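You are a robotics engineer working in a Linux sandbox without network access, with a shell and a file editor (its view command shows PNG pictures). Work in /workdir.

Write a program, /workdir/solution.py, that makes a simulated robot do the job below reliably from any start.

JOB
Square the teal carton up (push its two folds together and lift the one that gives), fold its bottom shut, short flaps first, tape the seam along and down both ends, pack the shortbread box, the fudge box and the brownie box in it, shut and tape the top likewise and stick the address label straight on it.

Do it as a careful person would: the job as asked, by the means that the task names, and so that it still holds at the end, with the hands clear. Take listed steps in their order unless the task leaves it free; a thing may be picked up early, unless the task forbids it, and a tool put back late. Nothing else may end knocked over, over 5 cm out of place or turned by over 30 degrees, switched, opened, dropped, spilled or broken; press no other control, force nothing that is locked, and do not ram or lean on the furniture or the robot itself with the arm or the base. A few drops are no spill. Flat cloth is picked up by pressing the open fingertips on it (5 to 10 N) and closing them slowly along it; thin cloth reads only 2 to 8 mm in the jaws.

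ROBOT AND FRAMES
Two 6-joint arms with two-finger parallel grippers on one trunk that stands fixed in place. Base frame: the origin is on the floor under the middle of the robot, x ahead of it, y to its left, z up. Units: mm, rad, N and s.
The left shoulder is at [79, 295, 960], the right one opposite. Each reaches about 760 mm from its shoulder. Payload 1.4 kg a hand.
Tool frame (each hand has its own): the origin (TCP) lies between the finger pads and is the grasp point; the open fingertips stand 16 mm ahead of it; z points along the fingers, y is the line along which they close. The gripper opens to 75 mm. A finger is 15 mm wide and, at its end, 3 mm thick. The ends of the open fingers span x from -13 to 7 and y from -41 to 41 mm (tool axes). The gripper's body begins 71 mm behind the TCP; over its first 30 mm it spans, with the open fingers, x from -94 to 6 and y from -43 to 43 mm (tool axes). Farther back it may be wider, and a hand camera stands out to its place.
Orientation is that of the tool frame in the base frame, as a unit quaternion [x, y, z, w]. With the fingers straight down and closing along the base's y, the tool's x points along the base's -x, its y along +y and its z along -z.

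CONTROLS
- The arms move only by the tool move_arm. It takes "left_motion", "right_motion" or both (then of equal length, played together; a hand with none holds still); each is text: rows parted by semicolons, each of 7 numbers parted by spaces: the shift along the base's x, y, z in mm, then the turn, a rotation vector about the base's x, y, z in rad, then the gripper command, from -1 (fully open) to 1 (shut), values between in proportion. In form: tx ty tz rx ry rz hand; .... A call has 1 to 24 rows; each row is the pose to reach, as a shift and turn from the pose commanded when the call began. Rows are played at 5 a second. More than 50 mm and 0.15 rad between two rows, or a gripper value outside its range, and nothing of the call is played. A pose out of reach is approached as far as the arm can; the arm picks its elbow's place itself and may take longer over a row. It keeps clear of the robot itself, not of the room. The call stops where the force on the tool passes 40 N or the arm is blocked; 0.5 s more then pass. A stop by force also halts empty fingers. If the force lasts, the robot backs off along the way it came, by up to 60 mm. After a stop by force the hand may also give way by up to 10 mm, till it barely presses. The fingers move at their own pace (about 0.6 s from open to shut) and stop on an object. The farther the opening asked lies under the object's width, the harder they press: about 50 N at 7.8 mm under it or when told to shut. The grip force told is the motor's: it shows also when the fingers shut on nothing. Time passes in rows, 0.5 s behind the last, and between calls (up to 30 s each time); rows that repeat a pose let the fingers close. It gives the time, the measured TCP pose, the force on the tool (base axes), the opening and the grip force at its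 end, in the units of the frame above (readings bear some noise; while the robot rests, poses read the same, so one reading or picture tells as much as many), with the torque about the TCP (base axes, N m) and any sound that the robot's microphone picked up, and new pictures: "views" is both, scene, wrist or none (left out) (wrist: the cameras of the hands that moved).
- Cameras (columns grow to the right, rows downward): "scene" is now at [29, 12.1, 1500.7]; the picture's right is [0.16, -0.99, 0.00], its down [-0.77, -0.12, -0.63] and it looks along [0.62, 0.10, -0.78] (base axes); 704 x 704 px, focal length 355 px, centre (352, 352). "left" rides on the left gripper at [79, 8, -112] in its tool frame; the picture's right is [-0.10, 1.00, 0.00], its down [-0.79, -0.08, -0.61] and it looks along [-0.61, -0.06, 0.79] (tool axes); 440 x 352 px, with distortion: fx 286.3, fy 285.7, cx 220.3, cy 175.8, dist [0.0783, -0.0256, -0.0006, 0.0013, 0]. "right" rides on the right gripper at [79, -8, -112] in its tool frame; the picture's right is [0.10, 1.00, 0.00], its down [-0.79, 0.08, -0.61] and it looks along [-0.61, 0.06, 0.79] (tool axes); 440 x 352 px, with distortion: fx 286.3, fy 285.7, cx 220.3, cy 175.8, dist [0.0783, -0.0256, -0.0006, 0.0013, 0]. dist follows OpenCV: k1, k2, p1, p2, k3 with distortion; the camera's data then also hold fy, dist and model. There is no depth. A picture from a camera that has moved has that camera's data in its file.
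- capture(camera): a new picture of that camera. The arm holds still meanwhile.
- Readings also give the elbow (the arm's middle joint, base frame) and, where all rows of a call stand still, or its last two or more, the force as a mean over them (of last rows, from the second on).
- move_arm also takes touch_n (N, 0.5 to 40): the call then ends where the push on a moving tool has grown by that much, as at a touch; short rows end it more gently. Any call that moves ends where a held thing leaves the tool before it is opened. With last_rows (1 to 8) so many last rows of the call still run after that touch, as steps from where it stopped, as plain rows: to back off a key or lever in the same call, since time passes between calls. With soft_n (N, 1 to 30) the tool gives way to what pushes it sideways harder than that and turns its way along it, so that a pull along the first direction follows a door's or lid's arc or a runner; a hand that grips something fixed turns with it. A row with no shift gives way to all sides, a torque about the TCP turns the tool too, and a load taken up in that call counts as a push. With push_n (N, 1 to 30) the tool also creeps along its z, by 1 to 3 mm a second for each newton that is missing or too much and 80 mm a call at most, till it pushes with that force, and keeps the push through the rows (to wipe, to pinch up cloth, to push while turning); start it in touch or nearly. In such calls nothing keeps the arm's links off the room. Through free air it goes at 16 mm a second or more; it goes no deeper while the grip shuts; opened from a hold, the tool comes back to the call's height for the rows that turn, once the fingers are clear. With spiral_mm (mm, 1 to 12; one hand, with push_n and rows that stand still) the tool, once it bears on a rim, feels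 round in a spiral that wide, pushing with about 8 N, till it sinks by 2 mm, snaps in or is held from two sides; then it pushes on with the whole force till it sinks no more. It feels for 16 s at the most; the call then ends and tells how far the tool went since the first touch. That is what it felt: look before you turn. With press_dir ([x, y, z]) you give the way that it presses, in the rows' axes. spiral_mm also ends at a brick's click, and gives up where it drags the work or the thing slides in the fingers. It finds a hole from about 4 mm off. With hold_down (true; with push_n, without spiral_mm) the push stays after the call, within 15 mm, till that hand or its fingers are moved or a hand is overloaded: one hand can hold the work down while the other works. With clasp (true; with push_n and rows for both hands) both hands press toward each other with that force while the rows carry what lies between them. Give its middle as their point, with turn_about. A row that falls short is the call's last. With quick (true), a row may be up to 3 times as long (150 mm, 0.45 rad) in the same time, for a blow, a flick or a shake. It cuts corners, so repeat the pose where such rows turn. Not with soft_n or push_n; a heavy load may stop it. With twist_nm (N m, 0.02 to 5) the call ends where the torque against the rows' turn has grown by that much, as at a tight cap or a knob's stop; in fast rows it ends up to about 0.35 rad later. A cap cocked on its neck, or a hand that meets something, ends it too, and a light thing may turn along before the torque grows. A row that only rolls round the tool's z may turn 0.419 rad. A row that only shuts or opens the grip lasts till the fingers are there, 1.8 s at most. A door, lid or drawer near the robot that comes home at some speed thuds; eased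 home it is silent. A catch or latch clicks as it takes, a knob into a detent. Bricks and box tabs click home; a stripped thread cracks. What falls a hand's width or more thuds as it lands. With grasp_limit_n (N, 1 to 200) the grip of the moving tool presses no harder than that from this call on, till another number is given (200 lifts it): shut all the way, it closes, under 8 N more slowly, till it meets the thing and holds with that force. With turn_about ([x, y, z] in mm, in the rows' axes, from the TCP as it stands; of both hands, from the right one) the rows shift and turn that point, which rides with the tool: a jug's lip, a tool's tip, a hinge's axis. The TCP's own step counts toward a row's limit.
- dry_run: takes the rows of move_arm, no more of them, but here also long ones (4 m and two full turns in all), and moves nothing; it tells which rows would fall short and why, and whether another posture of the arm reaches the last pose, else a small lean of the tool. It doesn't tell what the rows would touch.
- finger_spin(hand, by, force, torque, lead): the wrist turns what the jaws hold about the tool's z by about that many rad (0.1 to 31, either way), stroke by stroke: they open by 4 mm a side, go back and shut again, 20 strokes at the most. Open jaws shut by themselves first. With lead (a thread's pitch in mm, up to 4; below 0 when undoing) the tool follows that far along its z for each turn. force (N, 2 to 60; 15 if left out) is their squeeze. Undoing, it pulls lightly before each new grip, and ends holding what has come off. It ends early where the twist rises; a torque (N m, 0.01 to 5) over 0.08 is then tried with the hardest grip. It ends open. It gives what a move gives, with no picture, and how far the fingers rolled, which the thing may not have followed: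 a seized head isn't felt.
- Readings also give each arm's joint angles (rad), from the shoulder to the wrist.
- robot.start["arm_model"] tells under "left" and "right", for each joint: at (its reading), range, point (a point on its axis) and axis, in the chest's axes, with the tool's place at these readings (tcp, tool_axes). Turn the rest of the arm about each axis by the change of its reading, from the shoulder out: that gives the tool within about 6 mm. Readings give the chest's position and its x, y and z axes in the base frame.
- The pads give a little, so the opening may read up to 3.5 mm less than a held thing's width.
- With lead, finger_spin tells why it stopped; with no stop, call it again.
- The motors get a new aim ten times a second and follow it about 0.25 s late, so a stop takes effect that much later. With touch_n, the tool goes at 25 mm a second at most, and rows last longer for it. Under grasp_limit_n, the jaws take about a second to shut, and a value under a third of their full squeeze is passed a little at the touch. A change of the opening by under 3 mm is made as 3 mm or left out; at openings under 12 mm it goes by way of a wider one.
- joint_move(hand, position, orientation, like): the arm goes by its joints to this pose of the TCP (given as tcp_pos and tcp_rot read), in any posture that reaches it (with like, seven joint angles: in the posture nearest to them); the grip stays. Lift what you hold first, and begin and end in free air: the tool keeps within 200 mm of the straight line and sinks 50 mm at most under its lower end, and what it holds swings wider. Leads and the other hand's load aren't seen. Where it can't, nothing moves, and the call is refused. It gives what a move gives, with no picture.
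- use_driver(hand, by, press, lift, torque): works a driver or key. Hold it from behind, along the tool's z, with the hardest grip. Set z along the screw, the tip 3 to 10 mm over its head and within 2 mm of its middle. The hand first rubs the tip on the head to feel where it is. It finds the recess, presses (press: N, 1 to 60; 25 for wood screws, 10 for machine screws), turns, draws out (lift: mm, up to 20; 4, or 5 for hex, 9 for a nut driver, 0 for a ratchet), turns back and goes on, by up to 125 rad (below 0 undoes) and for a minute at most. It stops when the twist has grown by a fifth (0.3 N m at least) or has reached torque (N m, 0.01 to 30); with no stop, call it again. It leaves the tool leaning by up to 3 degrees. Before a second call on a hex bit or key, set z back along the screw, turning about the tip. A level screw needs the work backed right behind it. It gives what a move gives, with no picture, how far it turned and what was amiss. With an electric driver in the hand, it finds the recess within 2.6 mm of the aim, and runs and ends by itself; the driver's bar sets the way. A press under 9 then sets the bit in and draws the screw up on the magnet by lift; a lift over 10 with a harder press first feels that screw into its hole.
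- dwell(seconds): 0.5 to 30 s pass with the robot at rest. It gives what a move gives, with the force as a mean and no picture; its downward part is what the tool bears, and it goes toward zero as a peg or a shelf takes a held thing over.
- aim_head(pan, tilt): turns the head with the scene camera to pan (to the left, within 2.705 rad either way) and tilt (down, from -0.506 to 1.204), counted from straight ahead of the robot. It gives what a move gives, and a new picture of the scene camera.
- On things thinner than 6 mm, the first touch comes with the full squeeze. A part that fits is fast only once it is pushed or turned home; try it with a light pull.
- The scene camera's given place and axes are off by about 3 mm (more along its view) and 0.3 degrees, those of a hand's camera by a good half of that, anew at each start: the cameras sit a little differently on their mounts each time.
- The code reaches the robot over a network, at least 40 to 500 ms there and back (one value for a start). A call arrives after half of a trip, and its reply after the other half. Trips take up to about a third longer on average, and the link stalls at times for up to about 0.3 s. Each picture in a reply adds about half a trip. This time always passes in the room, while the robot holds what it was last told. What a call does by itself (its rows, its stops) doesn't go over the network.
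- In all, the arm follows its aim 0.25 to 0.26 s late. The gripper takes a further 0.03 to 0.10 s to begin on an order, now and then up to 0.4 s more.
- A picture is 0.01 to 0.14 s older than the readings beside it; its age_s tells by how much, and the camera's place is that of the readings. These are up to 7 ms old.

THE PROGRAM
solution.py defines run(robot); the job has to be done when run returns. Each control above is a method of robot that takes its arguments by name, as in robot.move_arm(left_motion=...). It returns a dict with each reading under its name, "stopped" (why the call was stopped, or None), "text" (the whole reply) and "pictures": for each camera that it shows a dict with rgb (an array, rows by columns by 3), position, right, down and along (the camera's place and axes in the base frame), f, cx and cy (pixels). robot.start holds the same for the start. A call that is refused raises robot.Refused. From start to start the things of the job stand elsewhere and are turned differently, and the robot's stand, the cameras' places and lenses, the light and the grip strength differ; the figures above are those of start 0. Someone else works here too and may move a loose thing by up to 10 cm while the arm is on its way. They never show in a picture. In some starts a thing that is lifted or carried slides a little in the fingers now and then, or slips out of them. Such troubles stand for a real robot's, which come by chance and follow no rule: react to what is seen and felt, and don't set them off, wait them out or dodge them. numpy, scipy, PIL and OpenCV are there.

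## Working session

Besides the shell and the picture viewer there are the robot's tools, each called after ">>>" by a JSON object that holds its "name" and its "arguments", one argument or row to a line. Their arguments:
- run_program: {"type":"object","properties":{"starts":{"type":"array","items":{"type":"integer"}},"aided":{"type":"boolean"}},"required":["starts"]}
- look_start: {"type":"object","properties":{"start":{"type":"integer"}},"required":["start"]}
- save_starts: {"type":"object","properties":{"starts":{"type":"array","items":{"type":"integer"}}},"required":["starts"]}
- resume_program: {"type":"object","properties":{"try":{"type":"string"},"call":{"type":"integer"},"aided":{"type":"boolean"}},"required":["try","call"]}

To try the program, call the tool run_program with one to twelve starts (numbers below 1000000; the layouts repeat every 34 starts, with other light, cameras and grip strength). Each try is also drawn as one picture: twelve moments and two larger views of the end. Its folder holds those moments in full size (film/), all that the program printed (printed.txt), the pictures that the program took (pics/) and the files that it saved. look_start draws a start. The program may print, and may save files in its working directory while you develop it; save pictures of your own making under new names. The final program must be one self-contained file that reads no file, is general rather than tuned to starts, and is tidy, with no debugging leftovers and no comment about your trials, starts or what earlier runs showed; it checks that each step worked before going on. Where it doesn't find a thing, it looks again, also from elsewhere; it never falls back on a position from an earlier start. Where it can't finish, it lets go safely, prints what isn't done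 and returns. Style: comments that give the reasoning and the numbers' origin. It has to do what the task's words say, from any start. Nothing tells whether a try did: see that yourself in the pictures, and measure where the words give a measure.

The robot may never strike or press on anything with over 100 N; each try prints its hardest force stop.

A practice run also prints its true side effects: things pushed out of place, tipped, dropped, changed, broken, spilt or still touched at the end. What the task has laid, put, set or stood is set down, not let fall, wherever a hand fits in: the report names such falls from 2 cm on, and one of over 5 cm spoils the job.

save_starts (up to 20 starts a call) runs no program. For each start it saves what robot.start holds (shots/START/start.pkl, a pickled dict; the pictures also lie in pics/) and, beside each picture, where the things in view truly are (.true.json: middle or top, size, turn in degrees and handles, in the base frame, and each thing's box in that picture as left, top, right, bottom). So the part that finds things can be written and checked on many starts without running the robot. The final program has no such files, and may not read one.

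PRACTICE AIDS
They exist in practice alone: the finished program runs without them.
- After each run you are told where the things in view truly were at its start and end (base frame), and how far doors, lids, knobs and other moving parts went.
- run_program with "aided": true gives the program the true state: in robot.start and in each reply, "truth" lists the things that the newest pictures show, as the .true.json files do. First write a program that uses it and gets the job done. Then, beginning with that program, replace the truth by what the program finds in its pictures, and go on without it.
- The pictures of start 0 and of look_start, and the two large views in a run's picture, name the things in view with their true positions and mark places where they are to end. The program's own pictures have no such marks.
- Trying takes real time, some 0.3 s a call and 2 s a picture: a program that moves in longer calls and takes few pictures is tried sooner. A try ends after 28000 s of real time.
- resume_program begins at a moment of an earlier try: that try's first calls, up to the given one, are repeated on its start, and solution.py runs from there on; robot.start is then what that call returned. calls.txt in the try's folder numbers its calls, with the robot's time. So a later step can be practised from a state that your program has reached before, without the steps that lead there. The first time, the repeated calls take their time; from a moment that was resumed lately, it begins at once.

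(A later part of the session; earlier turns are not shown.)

```bash
cd /workdir; wc -l v2/*.py; cat v2/h_job.py
```

```text
   195 v2/a_geo.py
   340 v2/b_arms.py
    37 v2/c1.py
   132 v2/c_things.py
   409 v2/d_eyes.py
   333 v2/e_steps.py
   187 v2/f_tape.py
   125 v2/g_pack.py
   665 v2/h_job.py
     5 v2/r1.py
    17 v2/r2.py
     6 v2/r3.py
    11 v2/r4.py
    20 v2/r5.py
    12 v2/r6.py
    12 v2/r7.py
    20 v2/r8.py
    15 v2/r9.py
    83 v2/x_dev.py
   130 v2/y1.py
    90 v2/y2.py
   106 v2/z_dev.py
  2950 total


# ----------------------------------------------------------------- the job

# At rest the hands are out to the sides, and the scene camera sees the whole table.
REST = {hand: Key(*forward(hand, vec(1.15 * SIDE[hand], -0.1, 1.7, 1.1, 0, 0))) for hand in HANDS}
UNKNOWN = Block((600, 0, TABLE + 45), np.eye(3), (800, 1600, 90))  # whatever may lie on the table


class Job:
    def __init__(self, robot):
        self.arms = Arms(robot)
        self.eyes = Eyes(self.arms)
        self.edge = self.c = self.station = self.gun_home = self.gun_work = self.grip = None
        self.places = {}  # x, y and yaw of what lies on the table
        self.packed = {}  # toward which end of the carton each box lies

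    # ---- moving about

    def things(self, *but):
        return [leaflets(self.edge)] + [b for name, place in self.places.items() if name not in but for b in solid(name, place)]

    def blocks(self, *but):
        return self.things(*but) + self.c.blocks()

    def park(self, *hands, blocks=()):
        goals = {hand: REST[hand] for hand in hands or HANDS if norm(self.arms.goal[hand].p - REST[hand].p) > 1}
        if goals:
            travel(self.arms, self.blocks() + list(blocks), **goals)

    def reach(self, blocks=None, held=None, **goals):
        """Take hands to their keys, with the other one at rest."""
        for hand in set(HANDS) - set(goals):
            self.park(hand)
        travel(self.arms, blocks or self.blocks(), held, **goals)
        self.arms.settle(*goals)

    def let_go(self):
        """After trouble the hands relax, open and draw back along their fingers."""
        for hand in HANDS:
            if norm(self.arms.goal[hand].p - REST[hand].p) > 1 and not (hand == 'right' and self.grip):
                key = Key(*self.arms.pose(hand), min(75, self.arms.opening(hand) + 25))
                backs = [key.but(60 * part * unit(way)) for part in (1, 0.5) for way in (Z / 2 - key.R[:, 2], Z, -key.R[:, 2])]
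                self.arms.move(12, **{hand: [key] * 3 + [k for k in backs if solve(hand, [k])[2][0] > 0][:1]})

    def attempt(self, step, *args, look=None, tries=4):
        """A step that went wrong is begun anew, after a fresh look."""
        for left in range(tries)[::-1]:
            try:
                return step(*args)
            except Trouble as trouble:
                if not left:
                    raise
                print('trying again:', trouble)
            self.let_go()
            (look or self.see_carton)()

    def hold(self, hand, width, what):
        """Check that the jaws have shut on something so thick; the pads give by up to 3.5 mm."""
        if not max(width - 6, 1) < self.arms.opening(hand) < width + 3:
            raise Trouble('the %s is not in the jaws' % what)

    # ---- looking

    def look_at(self, x, y, height, distance, avoid=(), blocks=()):
        at, blocks = vec(x, y, TABLE + height), self.blocks() + [UNKNOWN, *blocks]
        hand, key = plan_look(at, distance, blocks, self.c.blocks() if self.c.turns and height < 100 else [], avoid)
        self.reach(blocks, **{hand: key})
        return self.eyes.look(hand)

    def locate(self, name):
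        """The scene camera suggests where a thing lies, and a hand's camera confirms it; else that one searches the table.

        Glare may wash a thing out or fake one, so a doubtful sight counts only if one from elsewhere agrees.
        """
        model, _, height, size, _, turn = LOOKS[name]
        last = [(self.places.pop(name), 0.5)] if name in self.places else []
        self.park(blocks=[UNKNOWN])
        guesses, sights = find(self.eyes.look(), name, self.edge)[:3] + last, []
        sweep = [(self.edge + x, y) for y in (150, -100, -350, -550) for x in (100, 280)]
        while len(sights) < 16 and (guesses or sweep):
            guesses = [g for g in guesses if sum(norm((place - g[0])[:2]) < 30 for place, *_ in sights) < (3 if g[1] > 0.4 else 1)]
            guesses.sort(key=lambda g: g[1])
            if guesses and (guesses[-1][1] > 0.35 or len(sweep) in (0, 8) and not sights):
                guess = guesses.pop()[0]
                earlier = [sight for sight in sights if norm((sight[0] - guess)[:2]) < 30]
                view = self.look_at(*guess[:2], height, 200 + 1.2 * size, [eye for *_, eye in earlier])
                place, share = fit(view, model, guess, 30, turn if name in BOXES else 0.3)
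                share *= view.coverage(model(*place))
                agreeing = [(good, other) for other, good, _ in earlier if min(good, share) > 0.4 and norm((other - place)[:2]) < 8]
                if share > 0.7 or agreeing:
                    self.places[name] = max(agreeing + [(share, place)], key=lambda sight: sight[0])[1]
                    return
                sights.append((place if share > 0.4 else guess, share, view.eye))
                guesses += [(place, share)] * bool(share > 0.4)
            elif sweep:
                view = self.look_at(*sweep.pop(0), height, 330)
            else:
                break
            guesses += find(view, name, self.edge)[:1]
        raise Trouble('the %s was not found' % name)

    def look_again(self, hand, name, span=20, turn=0.15):
        """From just before the grip, where the arm's errors are nearly those of the grip itself."""
        model, view = handle_parts if name == 'tape gun' else LOOKS[name][0], self.eyes.look(hand)
        place, share = fit(view, model, self.places[name], span, turn)
        # Glare may wash out most of a thing, but the rest would hardly fit just there by chance.
        if share < (0.25 if norm((place - self.places[name])[:2]) < 12 else 0.45):
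            raise Trouble('the %s has moved' % name)
        self.places[name] = place

    def see_carton(self, c=None):
        """Find the carton near where it should be."""
        c = c or self.c
        self.park(blocks=c.blocks())
        view = self.eyes.look()
        for span, turn in ((30, 0.2), (140, 0.7)):
            self.c, share = fit_carton(view, c, span, turn)
            if share > 0.6:
                return
        if share < 0.4:
            self.c = c
            raise Trouble('the carton does not look as it should')

    def carton_unmoved(self):
        seen, share = fit_carton(self.eyes.look(), self.c, 12, 0.05)
        if share < 0.4 or norm(seen.middle - self.c.middle) > 10:
            raise Trouble('the carton has moved')

    def find_flat(self):
        travel(self.arms, [UNKNOWN], **REST)
        view = self.eyes.look()
        self.edge = table_edge(view)
        found = find(view, 'carton', self.edge)
        if not found or found[0][1] < 0.5:
            raise Trouble('the flat carton was not found')
        self.c = flat_at(*found[0][0])
        return view

    def calibrate(self, views, blocks, near):
        """The hands are read up to 6 degrees off; their cameras' views of the flat carton tell by how much."""
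        for hand in HANDS:
            for key in calibration_keys(hand, self.c, blocks, near):
                self.reach(blocks, **{hand: key})
                views.append(self.eyes.look(hand))
        self.park(blocks=blocks)
        self.carton_unmoved()
        self.c, shares = self.eyes.calibrate(views, self.c)
        views[1:] = [view for view, share in zip(views[1:], shares[1:]) if share > 0.3]
        if min(sum(view.camera == hand for view in views) for hand in HANDS) < 3:
            raise Trouble('the hands\' cameras disagree')

    def survey(self):
        self.arms.robot.aim_head(pan=-0.1, tilt=1.0)
        views = [self.find_flat()]
        self.calibrate(views, self.things() + [UNKNOWN], False)
        for place, _ in find(views[0], 'tray', self.edge)[:1]:
            self.places['tray'] = place
        for name in ('label', *BOXES, 'tape gun'):
            self.locate(name)
        self.calibrate(views, self.blocks(), True)
        # Both arms reach best at (470, -130). The standing carton needs 160 mm all round, more toward the gun's nose.
        x, y = min(max(self.edge + 145, 470), self.edge + DEPTH - 140), min(-130, self.places['label'][1] - 205)
        y = max(y, self.places['tape gun'][1] + 300)
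        # With the seam pointing just past the left shoulder, the right wrist passes between the body and the left arm.
        self.station = vec(x, y, azimuth(vec(x, y, 0) - shoulder('left') - 60 * Y))
        self.gun_home = self.places['tape gun']
        self.gun_work = work_place(self.gun_home, [leaflets(self.edge)] + disc((*self.station[:2], TABLE), 150, 400))

    # ---- making room

    def slide(self, hand, keys, force):
        """Press on a thing and draw it along, till the joints' readings show that the hand has gone the whole way."""
        arms, down = self.arms, -force * Z
        arms.move(8, **{hand: [keys[0], keys[0].but(force=down)]})
        goal = arms.pose(hand)[0] + keys[-1].p - keys[0].p
        pull = 0.5 * force * unit(keys[-1].p - keys[0].p)  # card on the table rubs with about half of the load
        arms.move(8, **{hand: [key.but(force=down + pull) for key in keys[1:]]})
        for _ in range(4):
            miss = (goal - arms.pose(hand)[0]) * (1, 1, 0)
            if norm(miss) < 6 or miss @ pull < 0:
                break
            pull = pull + 0.06 * miss + 0.6 * unit(miss)
            arms.move(8, **{hand: [keys[-1].but(force=down + pull)] * 2})
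        key = keys[-1].but(-miss)
        arms.move(12, **{hand: [key.but(force=down), key, key.but(40 * Z)]})

    def flat_stages(self, to):
        start, end = [vec(*c.middle[:2], c.yaw) for c in (self.c, to)]
        return [flat_at(*place) for place in np.linspace(start, end, 5)]

    def slide_flat(self, to):
        stages = self.flat_stages(to)
        hand, keys, _ = plan_press([c.middle for c in stages], [c.yaw - self.c.yaw for c in stages], 75, self.things(), [(-1.2, 1.2)])
        self.reach(**{hand: keys[0].but(40 * Z)})
        self.carton_unmoved()
        self.slide(hand, keys, 7)
        self.see_carton(to)

    def draw_nearer(self, name):
        """A box beyond the jaws' reach is raked toward the robot."""
        hand, v, _ = plan_rake(box_at(name, *self.places[name]), self.things(name))
        self.reach(**{hand: rake_keys(box_at(name, *self.places[name]), *v)[0]})
        self.look_again(hand, name)
        self.arms.move(6, **{hand: rake_keys(box_at(name, *self.places[name]), *v)[1:]})
        self.places[name] -= 40 * X
        self.locate(name)

    def grab(self, hand, name, grip_of):
        """Take a box with 15 N, which doesn't dent it, and lift it just clear of the others."""
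        self.reach(**{hand: grip_of(box_at(name, *self.places[name])).but(50 * Z)})
        self.look_again(hand, name)
        grip = grip_of(box_at(name, *self.places[name]))
        self.arms.move(10, **{hand: [grip.but(40 * Z), grip]})
        self.arms.move(options=dict(grasp_limit_n=15), **{hand: [grip.but(width=0)] * 7})
        self.hold(hand, BOXES[name][1], name)
        self.arms.move(12, **{hand: grip.but(40 * Z, width=0, weight=1.0)})
        self.hold(hand, BOXES[name][1], name)

    def relay(self, name, keep_clear):
        """Put a box out of the way, if possible where the right hand can take it for packing."""
        blocks, corner = self.blocks(name), (self.edge, self.places['tape gun'][1] - 40)
        plan = plan_relay(box_at(name, *self.places[name]), name, blocks, corner, keep_clear)
        if not plan:
            return self.draw_nearer(name)
        _, hand, way, v, spot = plan
        self.grab(hand, name, lambda box: pick_key(box, way, *v))
        put = box_key(spot, way, *v[:2]).but(weight=1.0)
        travel(self.arms, blocks, {hand: box_held(spot, put)}, **{hand: put.but(45 * Z)})
        self.arms.move(8, **{hand: [put, put.but(weight=0, force=-Z)]})
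        self.hold(hand, BOXES[name][1], name)
        free = put.but(weight=0, width=75)
        self.arms.move(15, **{hand: [free] * 4 + [free.but(50 * Z)]})
        self.places[name] = vec(*spot.middle[:2], azimuth(spot.R[:, 0]))
        return self.look_again(hand, name, 35, 0.4)

    def gun_room(self):
        """What the gun sweeps when it is turned."""
        return [b for place in np.linspace(self.gun_home, self.gun_work, 4) for b in solid('tape gun', place)]

    def make_room(self):
        """The flat carton is laid where both hands get at it, and no box stays where it is going to move."""
        x, y, _ = self.station
        gun = self.places['tape gun']
        flat = flat_at(min(x, 475), max(gun[1] + 290, y - 75, -235), -np.pi / 2)
        # The hands need room to the left of the flat carton and in front of it; behind the standing one they don't reach.
        zones = (flat.middle, (270, 425, 200)), (flat.middle - 150 * X, (130, 220, 200)), ((x + 150, y, TABLE), (300, 320, 200))
        keep_clear = disc((x, y, TABLE), 165, 200) + self.gun_room() + [Block(middle, np.eye(3), size) for middle, size in zones]

        def meets(name, blocks):
            box = box_at(name, *self.places[name])
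            outline = vec([box.at(x, y, 0) for x in np.linspace(-0.5, 0.5, 4) * box.size[0] for y in (-26, 26)]) * (1, 1, 0) + TABLE * Z
            return min(b.distance(outline).min() for b in blocks) < 4
        slides = 0
        for _ in range(14):
            # Pressed by two fingertips, the carton follows only roughly; after two tries, less will do.
            laid = norm(self.c.middle - flat.middle) < 16 + 7 * slides and abs(self.c.yaw - flat.yaw) < rad(7 + 3 * slides)
            swept = [] if laid else [Block(c.middle, c.R, (362, 255, 200)) for c in self.flat_stages(flat)[1:]]
            in_way = [name for name in BOXES if swept and meets(name, swept)]
            if not laid and not in_way:
                self.attempt(self.slide_flat, flat)
                slides += 1
                continue
            name = next((name for name in in_way + list(BOXES) if meets(name, swept + keep_clear)), None)
            if not name:
                return
            self.attempt(lambda: meets(name, swept + keep_clear) and self.relay(name, swept + keep_clear), look=lambda: self.locate(name))
        raise Trouble('there is no room for the carton')

    # ---- squaring up

    def pry_flap(self):
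        """Under the edge of the upper bottom flap there is a gap of 5 mm: the lower finger feels for it and wedges it up."""
        arms, c = self.arms, self.c
        keys, lift, _ = plan_pry(c, self.things())
        self.reach(**{hand: k[0] for hand, k in keys.items()})
        self.carton_unmoved()
        R = keys['right'][0].R
< truncated lines 303-384 >
...dth=50)
        arms.move(15, right=[key.but(width=0), key.but(width=30), key, key.but(-90 * key.R[:, 2])])
        # Half a turn later the carton looks the same, but the flap that was held is now that of the near wall.
        self.c = folded(to.but(yaw=yaw).moved_to(to.middle), ['front'], -0.7 * dip)
        self.see_carton()

    # ---- folding

    def grip_flap(self, hand, keys):
        self.reach(**{hand: keys[0]})
        self.carton_unmoved()
        self.arms.move(15, dict(grasp_limit_n=45), **{hand: keys[1:2] + keys[2:3] * 5})
        self.hold(hand, CARD, 'flap')

    def centre(self):
        """The standing carton is drawn to the station by a flap."""
        to = self.c.but(yaw=self.station[2]).moved_to(self.station)
        for _ in range(3):
            if norm(self.c.middle - to.middle) < 20 and abs(self.c.yaw - to.yaw) < rad(4):
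                return
            hand, keys, *_ = plan_drag(self.c, to, self.things())
            self.grip_flap(hand, keys)
            self.arms.move(12, **{hand: keys[3:9]})
            self.arms.move(15, **{hand: [keys[9]] * 2 + keys[10:]})
            self.c = to.but(flaps=self.c.flaps)
            self.see_carton()

    def bend(self, wall):
        """A flap keeps 0.58 of the angle at which it was held for some seconds."""
        hand, keys, _, v = plan_bend(self.c, wall, self.things())
        self.grip_flap(hand, keys)
        self.arms.move(12, **{hand: keys[3:8]})
        self.arms.wait(4 if wall in HANDS else 9)
        self.hold(hand, CARD, 'flap')
        self.arms.move(15, **{hand: [keys[8], keys[9], keys[9], keys[10]]})
        self.c = folded(self.c, [wall], 0.58 * v[2])
        self.see_carton()

    def fold_short(self):
        """Both short flaps are pushed far into the carton, so that they come to rest level."""
        arms, c = self.arms, self.c
        v = plan_short(c, self.things())[0]
        self.reach(**{hand: short_key(c, hand, 0, 0, v) for hand in HANDS})
        self.carton_unmoved()
        push, aim, lever = np.full(2, SHORT_NM * 1000 / LEVER), np.full(2, rad(42)), np.full(2, LEVER)
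        arms.move(10, **{hand: [short_key(c, hand, rad(24), 0, v), short_key(c, hand, aim[0], 0.8 * push[0], v)] for hand in HANDS})
        for turn in range(20):
            angle, reach = np.transpose([short_state(c, hand, arms.pose(hand)[0]) for hand in HANDS])
            if angle.min() > OVERBENT - rad(5):
                break
            if angle.mean() < rad(60):  # so far the pushes are mostly level, and any difference would slide the carton
                angle[:] = angle.mean()
            push = np.clip(push + 4 * (aim - angle) * (turn > 0), 2, 9)
            aim, lever = np.minimum(angle + rad(13), OVERBENT), np.clip(lever + (LEVER - reach) / 2, 42, 75)
            arms.move(10, **{hand: short_key(c, hand, aim[i], push[i], v, lever[i]) for i, hand in enumerate(HANDS)})
        arms.wait(8)
        keys = {hand: [short_key(c, hand, rad(a), 0, v) for a in (125, 100, 70)] for hand in HANDS}
        arms.move(20, **{hand: k + [k[-1].but(70 * Z)] for hand, k in keys.items()})
        if angle.min() < rad(110):
            raise Trouble('a short flap did not go down')
        self.c = folded(c, HANDS, np.pi / 2)
        self.see_carton()

    def fold(self):
        self.attempt(self.centre)
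        for wall in HANDS:
            self.attempt(self.bend, wall)
        self.attempt(self.fold_short)
        self.attempt(self.centre)
        for wall in long_walls(self.c)[::-1]:
            self.attempt(self.bend, wall)

    # ---- taping

    def pivot_gun(self, to):
        self.reach(right=plan_pivot(self.places['tape gun'], to, self.blocks('tape gun'))[0][0].but(70 * Z, width=48))
        before = self.places['tape gun']
        self.look_again('right', 'tape gun')
        # The handle's ends hardly show from here, so only what is seen across it counts.
        along = heading(before[2])
        self.places['tape gun'] -= ((self.places['tape gun'] - before) @ along) * along
        keys = plan_pivot(self.places['tape gun'], to, self.blocks('tape gun'))[0]
        self.arms.move(15, right=[keys[0].but(up * Z, width=48) for up in (50, 0)])
        self.arms.jaws('right', 0, grasp_limit_n=200)
        self.hold('right', HANDLE.size[1], 'tape gun')
        self.arms.move(20, right=keys)
        self.arms.jaws('right', 48)
        self.arms.move(right=keys[-1].but(80 * Z, width=48))
        self.places['tape gun'] = to

    def see_grip(self):
        """How the gun lies in the jaws: it may slide along and across them and turn about their line."""
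        view, (tip, R) = self.eyes.look('right'), self.arms.pose('right')

        def grip(v):
            return WORK_GRIP[0] + (v[0], 0, v[1]), spin(1, v[2]) @ WORK_GRIP[1]

        def stage(v):
            G = R @ grip(v)[1].T
            return gun_parts(tip - G @ grip(v)[0], G)
        v, shares = refine([view], stage, ZERO, (5, 4, 0.06), (30, 20, 12, 8), 2.5)
        self.grip = WORK_GRIP
        return v, shares

    def take_gun(self):
        if norm((self.places['tape gun'] - self.gun_work) / (25, 25, 0.2)) > 1:
            self.pivot_gun(self.gun_work)
        self.reach(right=gun_key(*gun_at(*self.places['tape gun'])).but(80 * Z, width=48, weight=0))
        self.look_again('right', 'tape gun')
        key = gun_key(*gun_at(*self.places['tape gun']))
        self.arms.move(15, right=[key.but(up * Z, width=48, weight=0) for up in (50, 0)])
        self.arms.jaws('right', 0, grasp_limit_n=200)
        self.hold('right', HANDLE.size[1], 'tape gun')
        self.arms.move(18, right=[key.but(weight=2.5)] + [key.but(up * Z) for up in (10, 20, 100)])
        self.hold('right', HANDLE.size[1], 'tape gun')
        self.grip = WORK_GRIP

    def put_gun(self):
        key = gun_key(*gun_at(*self.places['tape gun']), self.grip)
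        travel(self.arms, self.blocks('tape gun'), {'right': gun_held(self.grip)}, right=key.but(80 * Z))
        self.arms.move(10, right=[key.but(10 * Z), key, key.but(weight=0)])
        free = key.but(width=48, weight=0)
        self.arms.move(20, right=[free] * 3 + [free.but(90 * Z)])
        self.grip = None

    def shut_long(self):
        """The left hand's two fingertips press both long flaps down, and keep them there."""
        keys = plan_seam(self.c, self.things('tape gun'))
        travel(self.arms, self.blocks('tape gun'), left=keys[0].but(40 * Z, force=ZERO))
        self.arms.move(10, left=keys[0].but(force=ZERO))
        self.arms.move(8, left=keys)
        self.c = folded(self.c, WALLS, np.pi / 2)
        seen, share = fit_carton(self.eyes.look(), self.c, 20, 0.1)
        if share < 0.4:
            raise Trouble('the long flaps are not shut')
        self.c = seen

    def run_tape(self):
        """Up the right end, along the seam and down the left end; the roller's touches tell where the faces are."""
        arms, c, things = self.arms, self.c, self.things('tape gun')
        roller, first, press = Roller(arms, c, self.grip), rad(85), -5 * Z
        for gap in (15, 6):
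            roller.go(-WALL - gap, -LEG, first, free='xz')
        roller.go(-WALL, -LEG, first, 3.5 * X, 'z')
        start = roller.place()[0]
        roller.go(start, -25, first, 3.5 * X, 'z')
        roller.go(start, -2, first, 3.5 * X)
        # It is lifted round the corner, since pressing on that would push the carton away.
        roller.go(start - 1, -2, first)
        for x, z, force in ((0, 18, ZERO), (16, 18, ZERO), (16, ROLLER, press / 2), (16, ROLLER, press)):
            roller.go(start + x, z, first + x / 460, force, 'x')
        for x, pitch in ((-75, 95), (-45, 105)):
            roller.go(x, ROLLER, rad(pitch), press, 'x')
        # The tape holds the flaps now; the left hand makes way, and steadies the carton against the tape's pull.
        off = arms.goal['left'].but(force=ZERO)
        arms.move(8, left=[off, off.but(30 * Z)])
        steady = plan_steady(c, things)[0]
        off = steady.but(force=ZERO)
        travel(arms, things + c.blocks(), left=off.but(25 * Z))
        arms.move(6, left=[off, steady])
        end = start + 2 * WALL
        for x, pitch in ((0, rad(118)), (40, rad(132)), (75, LAST_PITCH)):
            roller.go(x, ROLLER, pitch, press, 'x')
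        top = roller.place()[2] - ROLLER
        roller.go(end - 24, ROLLER, LAST_PITCH, press)
        for x, z, free in ((-22, 15, 'x'), (4, 15, 'xz'), (4, -3, 'xz')):
            roller.go(end + x, top + z, LAST_PITCH, free=free)
        roller.go(end, top - 3, LAST_PITCH, -2.5 * X, 'z')
        end = roller.place()[0]
        for z, free in ((-3, 'z'), (-25, ''), (2 - LEG, '')):
            roller.go(end, top + z, LAST_PITCH, -4 * X, free)
        # Tipping the gun back brings its blade onto the tape.
        roller.heard = ''
        for pitch in rad([138, 130, 122, 114, 106]):
            roller.go(end, top + 2 - LEG, pitch, -4 * X)
            if 'snap' in roller.heard:
                break
        roller.go(end + 10, -LEG, pitch + rad(8))
        roller.go(WALL + 40, -LEG, pitch + rad(8))
        roller.go(WALL + 40, 60, rad(110), step=15)
        roller.go(-200, 70, rad(80), step=25)
        arms.move(left=[off, off.but(30 * Z)])
        self.park('left')

    def tape(self):
        self.attempt(self.take_gun, look=lambda: self.locate('tape gun'))
        ready = tape_key(self.c, vec(-WALL - 50, 0, -LEG), rad(80))
        travel(self.arms, self.blocks('tape gun'), {'right': gun_held()}, right=ready)
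        self.see_grip()
        self.shut_long()
        self.run_tape()
        self.put_gun()
        self.see_carton()

    def put_gun_back(self):
        self.attempt(self.pivot_gun, self.gun_home, look=lambda: self.locate('tape gun'))

    # ---- turning over and packing

    def see_tumbled(self, *states):
        """Lying and standing, the carton has nearly the same outline; a second view from elsewhere tells them apart."""
        self.park(blocks=[b for c in states for b in c.blocks()])
        view = self.eyes.look()
        states = [fit_carton(view, c, 90, 0.5)[0] for c in states]
        side = self.look_at(*states[0].middle[:2], 110, 380, [view.eye], [b for c in states for b in c.blocks()])
        self.c = max(states, key=lambda c: side.likeness(carton_parts(c), lambda points: points[None], 3)[0])
        self.see_carton()

    def lay_down(self):
        c = self.c
        to = c.but(turns=2).moved_to(self.station + 25 * cross(Z, c.R[:, 0]))
        keys = plan_lay_down(c, to, self.things())[0]
        self.reach(**{hand: k[0] for hand, k in keys.items()})
        self.carton_unmoved()
        self.arms.move(8, **{hand: k[1:3] for hand, k in keys.items()})
        self.c = to
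        self.arms.move(4, **{hand: k[3] for hand, k in keys.items()})
        self.arms.wait(1.5)
        self.arms.move(4, **{hand: k[4] for hand, k in keys.items()})
        self.arms.move(8, **{hand: k[5:] for hand, k in keys.items()})

    def stand_upright(self):
        to = self.c.but(turns=3, yaw=self.station[2]).moved_to(self.station)
        hand, keys, *_ = plan_upright(self.c, to, self.things())
        self.grip_flap(hand, keys)
        self.arms.move(15, **{hand: keys[3:10]})
        self.c = to
        self.hold(hand, CARD, 'flap')
        self.arms.move(6, **{hand: keys[10]})
        self.arms.move(15, **{hand: keys[11:12] * 2 + keys[12:]})

    def turn_over(self):
        for turns, tumble in ((1, self.lay_down), (2, self.stand_upright)):
            def look():
                self.see_tumbled(*[self.c.but(turns=now).moved_to(self.c.middle) for now in (turns, turns + 1)])

            def quarter_turn():
                if self.c.turns == turns:
                    tumble()
                    look()
                if self.c.turns == turns:
                    raise Trouble('the carton did not turn over')
            self.attempt(quarter_turn, look=look)

    def pack_box(self, name):
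        arms, c = self.arms, self.c
        ends = [-self.packed['fudge box']] if name == 'brownie box' else [1, -1]
        for _ in range(4):
            box = box_at(name, *self.places[name])
            (take, end), v, margin = plan_pack(c, box, name, ends, self.things(name))
            if margin.min() > 5:
                break
            self.relay(name, disc(c.middle, 150, 400))
        self.grab('right', name, lambda box: pack_grip(box, name, take, *v))
        keys = [k.but(weight=1.0) for k in pack_keys(c, name, end, *v)]
        travel(arms, self.blocks(name), {'right': box_held(box, pack_grip(box, name, take, *v))}, right=keys[0])
        arms.settle('right')
        arms.move(10, right=keys[1:])
        self.hold('right', box.size[1], name)
        keys = [k.but(weight=0, width=box.size[1] + 7) for k in keys[::-1]]
        arms.move(12, right=keys[:1] * 4 + keys[1:])
        del self.places[name]
        self.packed[name] = end
        self.see_carton()

    def pack(self):
        self.attempt(self.centre)
        for name in BOXES:
            self.attempt(self.pack_box, name, look=lambda: (self.see_carton(), self.locate(name)))

    # ---- labelling

    def take_label(self):
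        self.locate('label')
        label = label_at(*self.places['label'])
        side, dip, _ = plan_label(label, self.c, self.things())
        key = pinch_key(label, side, dip)
        self.reach(left=key.but(-40 * key.R[:, 2]))
        self.arms.move(8, left=key)
        self.arms.jaws('left', 0, grasp_limit_n=200)
        self.arms.move(6, left=peel_keys(label, key))
        return side

    def stick_label(self):
        side = self.attempt(self.take_label)
        keys = lay_keys(self.c, side, LAYING)
        self.reach(held={'left': vec([[0, 0, z, 25] for z in (25, 60)])}, left=keys[0])
        self.arms.move(5, left=keys[1:])
        keys = [k.but(width=10) for k in lay_keys(self.c, side, ((78, 8), (100, 10), (120, 50)))]
        self.arms.move(5, left=keys[:1] * 3 + keys[1:])
        self.smooth_label()

    def smooth_label(self):
        place = label_place(self.c)
        points = [place.at(x, 0, 0) for x in (30, 0, -30)]
        hand, keys, _ = plan_press(points, [0] * 3, 26, self.things(), [(self.c.yaw - 0.3, self.c.yaw + 0.3)], ['left'])
        self.reach(**{hand: keys[0].but(30 * Z)})
        for key in keys:
            self.arms.move(8, **{hand: [key.but(15 * Z), key, key.but(force=-6 * Z), key.but(force=-6 * Z), key, key.but(15 * Z)]})
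        self.see_carton()

    def steps(self):
        return [('look the table over', lambda: self.attempt(self.survey, look=self.find_flat, tries=3)), ('make room', self.make_room), ('square the carton up', self.square),
                ('fold the bottom', self.fold), ('tape the bottom', self.tape), ('turn the carton over', self.turn_over),
                ('pack the boxes', self.pack), ('fold the top', self.fold), ('tape the top', self.tape),
                ('put the tape gun back', self.put_gun_back), ('stick the label on', self.stick_label)]
```

```bash
cd /workdir; sed -n 296,392p v2/h_job.py; cat v2/z_dev.py; cat tmp/mk.sh
```

```text
        arms.move(5, right=[low(p, 2 * ahead), low(p + 3 * Z, 2.5 * ahead + Z)])
        angles = rad(np.arange(0, 60, 0.5))
        heights = [flap_edge(c, a) @ normal for a in angles]
        for _ in range(10):
            angle = np.interp((tip() - shift) @ normal, heights, angles)
            if angle > rad(27):
                break
            push = max(arms.push('right') @ normal + 2, 3.5)
            arms.move(right=[low(shift + flap_edge(c, angle) + (6 + 26 * angle) * R[:, 2], push * normal)] * 2)
        shift -= 2 * Z
        bend, further, loose, away = [k.but(shift) for k in keys['right'][3:]]
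        shutting = [low(shift + flap_edge(c, angle) + 20 * R[:, 2], 5 * normal, width) for width in (PRY_WIDTH, 18, 4)]
        arms.move(6, dict(grasp_limit_n=45), right=shutting + [bend] * 4)
        self.hold('right', CARD + 4, 'flap')
        # Held bent for some seconds, the flap stays up by itself.
        arms.move(10, right=further)
        arms.wait(6)
        off = hold.but(force=ZERO)
        arms.move(12, right=[loose.but(width=0)] * 2 + [loose] * 2 + [away])
        arms.move(12, left=[off, off.but(40 * Z)])
        self.c = with_flap(c, RAISED)
        self.see_carton()

    def swing(self):
        """The left hand pushes its fold toward the other one, which the right hand lifts by the flap next to it."""
        arms = self.arms
        if not self.c.flaps[BOTTOM, 'back']:
            self.pry_flap()
        c = self.c
        swing, side, _ = plan_swing(c, self.things())
        keys, entry, (dip, skew) = swing_keys(c, swing, side), entry_keys(c, *swing[3:5], side), swing[3:5]
        first = keys['left'][0].but(force=ZERO)
        self.reach(left=first.but(40 * Z), right=entry[0])
        self.carton_unmoved()
        arms.move(8, left=[first.but(10 * Z), first, first.but(force=-4 * Z)])
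        arms.move(10, dict(grasp_limit_n=45), right=entry[1:] + [entry[-1].but(width=0)] * 5)
        self.c = with_flap(c, 0)
        self.hold('right', CARD + 2, 'flap')
        arms.move(10, **keys)
        self.hold('right', CARD, 'flap')
        # The folds spring back, so they are bent well past square and held there.
        self.c = c = swing_stages(self.c, swing)[-1]
        keys, off = overbend_keys(c, dip, skew, side), arms.goal['left'].but(force=ZERO)
        arms.move(10, left=off, right=keys[0])
        arms.move(left=[off.but(10 * Z - 45 * off.R[:, 2]), off.but(60 * Z - 130 * off.R[:, 2])])
        self.park('left')
        arms.move(10, right=keys[1:])
        arms.wait(8)
        self.c = c = c.but(shear=np.pi / 2)
        key = flap_key(c, dip, skew, side)
        arms.move(10, right=key)
        self.hold('right', CARD, 'flap')
        self.stand(key, dip, skew, side)

    def square(self):
        self.see_carton()
        self.attempt(self.swing)

    def stand(self, key, dip, skew, side):
        arms, (x, y, yaw) = self.arms, self.station
        to = self.c.but(turns=1, yaw=yaw + np.pi).moved_to(vec(x, y))
        keys = stand_keys(self.c, key, to, dip, skew, side)[0]
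        arms.move(25, right=keys[:-1])
        arms.move(8, right=keys[-1])
        key = keys[-1].but(force=ZERO, width=50)
        arms.move(15, right=[key.but(width=0), key.but(width=30), key, key.but(-90 * key.R[:, 2])])
        # Half a turn later the carton looks the same, but the flap that was held is now that of the near wall.
        self.c = folded(to.but(yaw=yaw).moved_to(to.middle), ['front'], -0.7 * dip)
        self.see_carton()

    # ---- folding

    def grip_flap(self, hand, keys):
        self.reach(**{hand: keys[0]})
        self.carton_unmoved()
        self.arms.move(15, dict(grasp_limit_n=45), **{hand: keys[1:2] + keys[2:3] * 5})
        self.hold(hand, CARD, 'flap')

    def centre(self):
        """The standing carton is drawn to the station by a flap."""
        to = self.c.but(yaw=self.station[2]).moved_to(self.station)
        for _ in range(3):
            if norm(self.c.middle - to.middle) < 20 and abs(self.c.yaw - to.yaw) < rad(4):
                return
            hand, keys, *_ = plan_drag(self.c, to, self.things())
            self.grip_flap(hand, keys)
            self.arms.move(12, **{hand: keys[3:9]})
            self.arms.move(15, **{hand: [keys[9]] * 2 + keys[10:]})
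            self.c = to.but(flaps=self.c.flaps)
            self.see_carton()

    def bend(self, wall):
        """A flap keeps 0.58 of the angle at which it was held for some seconds."""
        hand, keys, _, v = plan_bend(self.c, wall, self.things())
        self.grip_flap(hand, keys)
        self.arms.move(12, **{hand: keys[3:8]})
        self.arms.wait(4 if wall in HANDS else 9)

import pickle,traceback,builtins
np.set_printoptions(precision=2,suppress=True,linewidth=170)
I=lambda v: ','.join('%d'%round(x) for x in np.ravel(v))
MARK=None; UPTO=99
LOGF=open('log.txt','a'); JOB=[None]; LOOKED=[]; TRUTH={}
def log(*a): builtins.print('%d'%JOB[0].arms.robot.n,*a,file=LOGF,flush=True)
class Count:
    def __init__(s,r,n=0): s.r=r; s.n=n; s.start=r.start; s.Refused=r.Refused
    def __getattr__(s,k):
        def f(**kw):
            s.n+=1; r=getattr(s.r,k)(**kw); h=[l for l in r['text'].splitlines() if l.startswith('heard')]
            if h and 'rip' not in h[0] or r.get('stopped'): log('   !',r.get('stopped'),*h)
            if r.get('truth') is not None and k=='capture': TRUTH.clear(); TRUTH.update({t['name']:t for t in r['truth']})
            return r
        return f
CLS={'Key':Key,'Block':Block,'Carton':Carton}
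def pack(o):
    if isinstance(o,dict): return {k:pack(v) for k,v in o.items()}
    if isinstance(o,list): return [pack(v) for v in o]
    if type(o).__name__ in CLS: return ('@',type(o).__name__,vars(o))
    return o
def unpack(o):
    if isinstance(o,dict): return {k:unpack(v) for k,v in o.items()}
    if isinstance(o,list): return [unpack(v) for v in o]
    if isinstance(o,tuple) and len(o)==3 and isinstance(o[0],str) and o[0]=='@': x=object.__new__(CLS[o[1]]); x.__dict__.update(o[2]); return x
    return o
def state(job):
    return pack({'arms':{k:v for k,v in vars(job.arms).items() if k not in('robot','reading')},'job':{k:v for k,v in vars(job).items() if k not in('arms','eyes')},'error':job.eyes.error,'reading':{k:v for k,v in job.arms.reading.items() if k.startswith(('left_','right_'))}})
OPP={'front':'back','back':'front','left':'right','right':'left'}
def true_carton(T,c0):
    out=[]
    for swap in (0,1):
        c=c0.but(); P={}; name=lambda w: OPP[w] if swap else w
        for n,t in T.items():
            w=n.split()
            if not n.startswith('teal carton') or 'centre' not in t: continue
            if n.endswith('flap'): k=(TOP if w[3]=='top' else BOTTOM),name(w[2]); c.flaps[k]=rad(t['now']); P[k]=t['centre']
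            elif n.endswith('wall'): c.shear=rad(180-t['now'] if w[2]=='back' else t['now']); P[name(w[2])]=t['centre']
            elif n=='teal carton': P[name('front')]=t['centre']
        def res(v):
            B=c.but(x=v[0],y=v[1],yaw=v[2]).panels()
            return np.r_[np.ravel([B[k].middle[:2]-p[:2] for k,p in P.items()]),0.01*(v[0]-c0.x),0.01*(v[1]-c0.y),3*(v[2]-c0.yaw)]
        r=least_squares(res,[c.x,c.y,c.yaw]); out.append((r.cost+50*abs(r.x[2]-c0.yaw),c.but(x=r.x[0],y=r.x[1],yaw=r.x[2])))
    return min(out,key=lambda o:o[0])[1]
def tell(c):
    e=upper_end(c); return '%s y%.0f t%d s%.0f f%s'%(I(c.middle[:2]),np.degrees(c.yaw),c.turns,np.degrees(c.shear),I(np.degrees([c.flaps[e if c.turns%2 else BOTTOM,w] for w in WALLS])))
def true_place(name):
    T=TRUTH
    if name in BOXES and name in T: return I([*T[name]['centre'],T[name]['yaw'],T[name].get('tilt',0)])
    if name=='label' and 'address label' in T: t=T['address label']; return I([*t['centre'],t['yaw']+90])
    if name=='tape gun' and 'red tape gun' in T: t=T['red tape gun']; return I([*(vec(t['centre'])+spin(2,rad(t['yaw']))@(GUN_CENTRE-vec(-141,46,0))),t['yaw']])
def wrapf(owner,name,after=None,before=None):
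    f=getattr(owner,name) if owner else globals()[name]
    def g(*a,**k):
        if before: before(*a,**k)
        r=f(*a,**k)
        if after: after(r,*a,**k)
        return r
    setattr(owner,name,g) if owner else globals().__setitem__(name,g)
def looked(v,eyes,cam='scene'):
    LOOKED.append(dict(n=eyes.arms.robot.n,cam=cam,truth=dict(TRUTH),state=pickle.dumps(state(JOB[0])),pic={k:(cv2.imencode('.png',np.asarray(x))[1] if k=='rgb' else x) for k,x in eyes.arms.reading['pictures'][cam].items()}))
    pickle.dump(LOOKED[-1],open('look_%04d.pkl'%LOOKED[-1]['n'],'wb')); LOOKED.clear()
wrapf(Eyes,'look',looked)
wrapf(Eyes,'calibrate',lambda r,e,*a: log('calib',tell(r[0]),'true',tell(true_carton(TRUTH,r[0])),I(100*r[1]),e.error['scene'][:3].round(1),*[np.degrees(e.arms.zero[h]).round(1) for h in HANDS]))
wrapf(None,'fit_carton',lambda r,v,c,span,turn: log('  carton',span,'%.2f'%r[1],tell(r[0]),'true',tell(true_carton(TRUTH,r[0]))))
wrapf(None,'fit',lambda r,v,m,around,span,turn: span in(20,30) and log('  fit',v.camera,span,I([*r[0][:2],np.degrees(r[0][2])]),'%.2f %.2f'%(r[1],v.coverage(m(*r[0])))))
placed=lambda name: name in JOB[0].places and I([*JOB[0].places[name][:2],np.degrees(JOB[0].places[name][2])])
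wrapf(Job,'locate',lambda r,j,name: log('locate',name,placed(name),'true',true_place(name)))
wrapf(Job,'look_again',lambda r,j,h,name,*a: log('again',h,name,placed(name),'true',true_place(name)))
wrapf(Job,'hold',before=lambda j,h,w,what: log('  hold',what,j.arms.opening(h)))
wrapf(Job,'see_grip',lambda r,j: log('grip',r))
wrapf(Roller,'go',lambda r,s,x,z,p,*a,**k: log('  roll %d,%d,%d'%(x,z,np.degrees(p)),I(s.place()),*[l[6:] for l in s.arms.reading['text'].splitlines() if l.startswith('heard')]))
for nm in 'slide_flat draw_nearer relay pry_flap swing lay_down stand_upright stand centre bend fold_short pivot_gun take_gun put_gun shut_long run_tape pack_box take_label smooth_label let_go'.split():
    if hasattr(Job,nm): wrapf(Job,nm,before=lambda j,*a,nm=nm: log(nm.upper(),*[x for x in a if isinstance(x,str)]))
for nm,pick in dict(plan_pry=lambda r:I(r[2]),plan_swing=lambda r:(I(np.degrees(r[0][:5])),I(r[2])),plan_pivot=lambda r:I(r[1]),plan_bend=lambda r:(r[0],I(r[2])),plan_short=lambda r:I(r[1]),plan_lay_down=lambda r:I(r[1]),plan_upright=lambda r:(r[0],I(r[2]),r[3]),plan_steady=lambda r:I(r[1]),plan_rake=lambda r:(r[0],r[1],I(r[2])),plan_pack=lambda r:(r[0],I(r[2])),plan_label=lambda r:(r[0],I(r[2])),plan_relay=lambda r:r and (int(r[0]),r[1],r[2],r[3].round(2).tolist(),I(r[4].middle))).items():
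    wrapf(None,nm,lambda r,*a,nm=nm,pick=pick,**k: log('  ',nm,pick(r)))
VERB=[0]
def moved(r,arms,*a,**k):
    if VERB[0]:
        for h in HANDS:
            if h in k: g=arms.goal[h]; p,R=arms.pose(h); log('     ',h,'goal',I(g.p),'miss',I(p-g.p),I(np.degrees(to_vector(R@g.R.T))),'F',I(g.force),'w',arms.opening(h))
wrapf(Arms,'move',moved)
wrapf(Job,'see_tumbled',lambda r,j,*a: log('tumbled',tell(j.c)))
wrapf(Job,'draw_nearer',lambda *a:VERB.__setitem__(0,0),lambda *a:VERB.__setitem__(0,1))
wrapf(None,'short_state',lambda r,c,h,tip: log('     ',h[0],I([np.degrees(r[0]),r[1]]),I(JOB[0].arms.goal[h].force)))
def print(*a,**k):
    builtins.print(*a,**k)
    if JOB[0]: log('PRINT',*a)
def run(robot):
    first=0
    if MARK is None: job=Job(Count(robot))
    else:
        n,first,st=pickle.loads(MARK); st=unpack(st); r=Count(robot,n); r.start={**st['reading'],**robot.start}
        job=Job(r); job.arms.__dict__.update(st['arms']); job.__dict__.update(st['job']); job.eyes.error=st['error']
    JOB[0]=job; done=[]
    try:
        if 'prelude' in globals(): prelude(job)
        for i,(name,step) in enumerate(job.steps()):
            if first<=i<UPTO:
                log('=====',i,name,job.arms.reading.get('clock')); step(); done.append('%d:%d'%(i+1,job.arms.robot.n))
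                pickle.dump((job.arms.robot.n,i+1,state(job)),open('mark_%d.pkl'%(i+1),'wb'))
    except Exception as e:
        print('TROUBLE',repr(e),[(f.name,f.lineno) for f in traceback.extract_tb(e.__traceback__) if f.name not in('g','<lambda>','run','attempt')])
    print(*done)
    job.arms.robot.aim_head(pan=0,tilt=-0.5)
#!/bin/bash
# mk.sh [upto] [markfile] [extra]
cd /workdir; cat v2/[a-h]_*.py v2/z_dev.py $3 > solution.py
echo "UPTO=${1:-99}" >> solution.py
if [ -n "$2" ]; then python3 -c "print('MARK=%r'%open('$2','rb').read())" >> solution.py; fi
python3 -m py_compile solution.py
```

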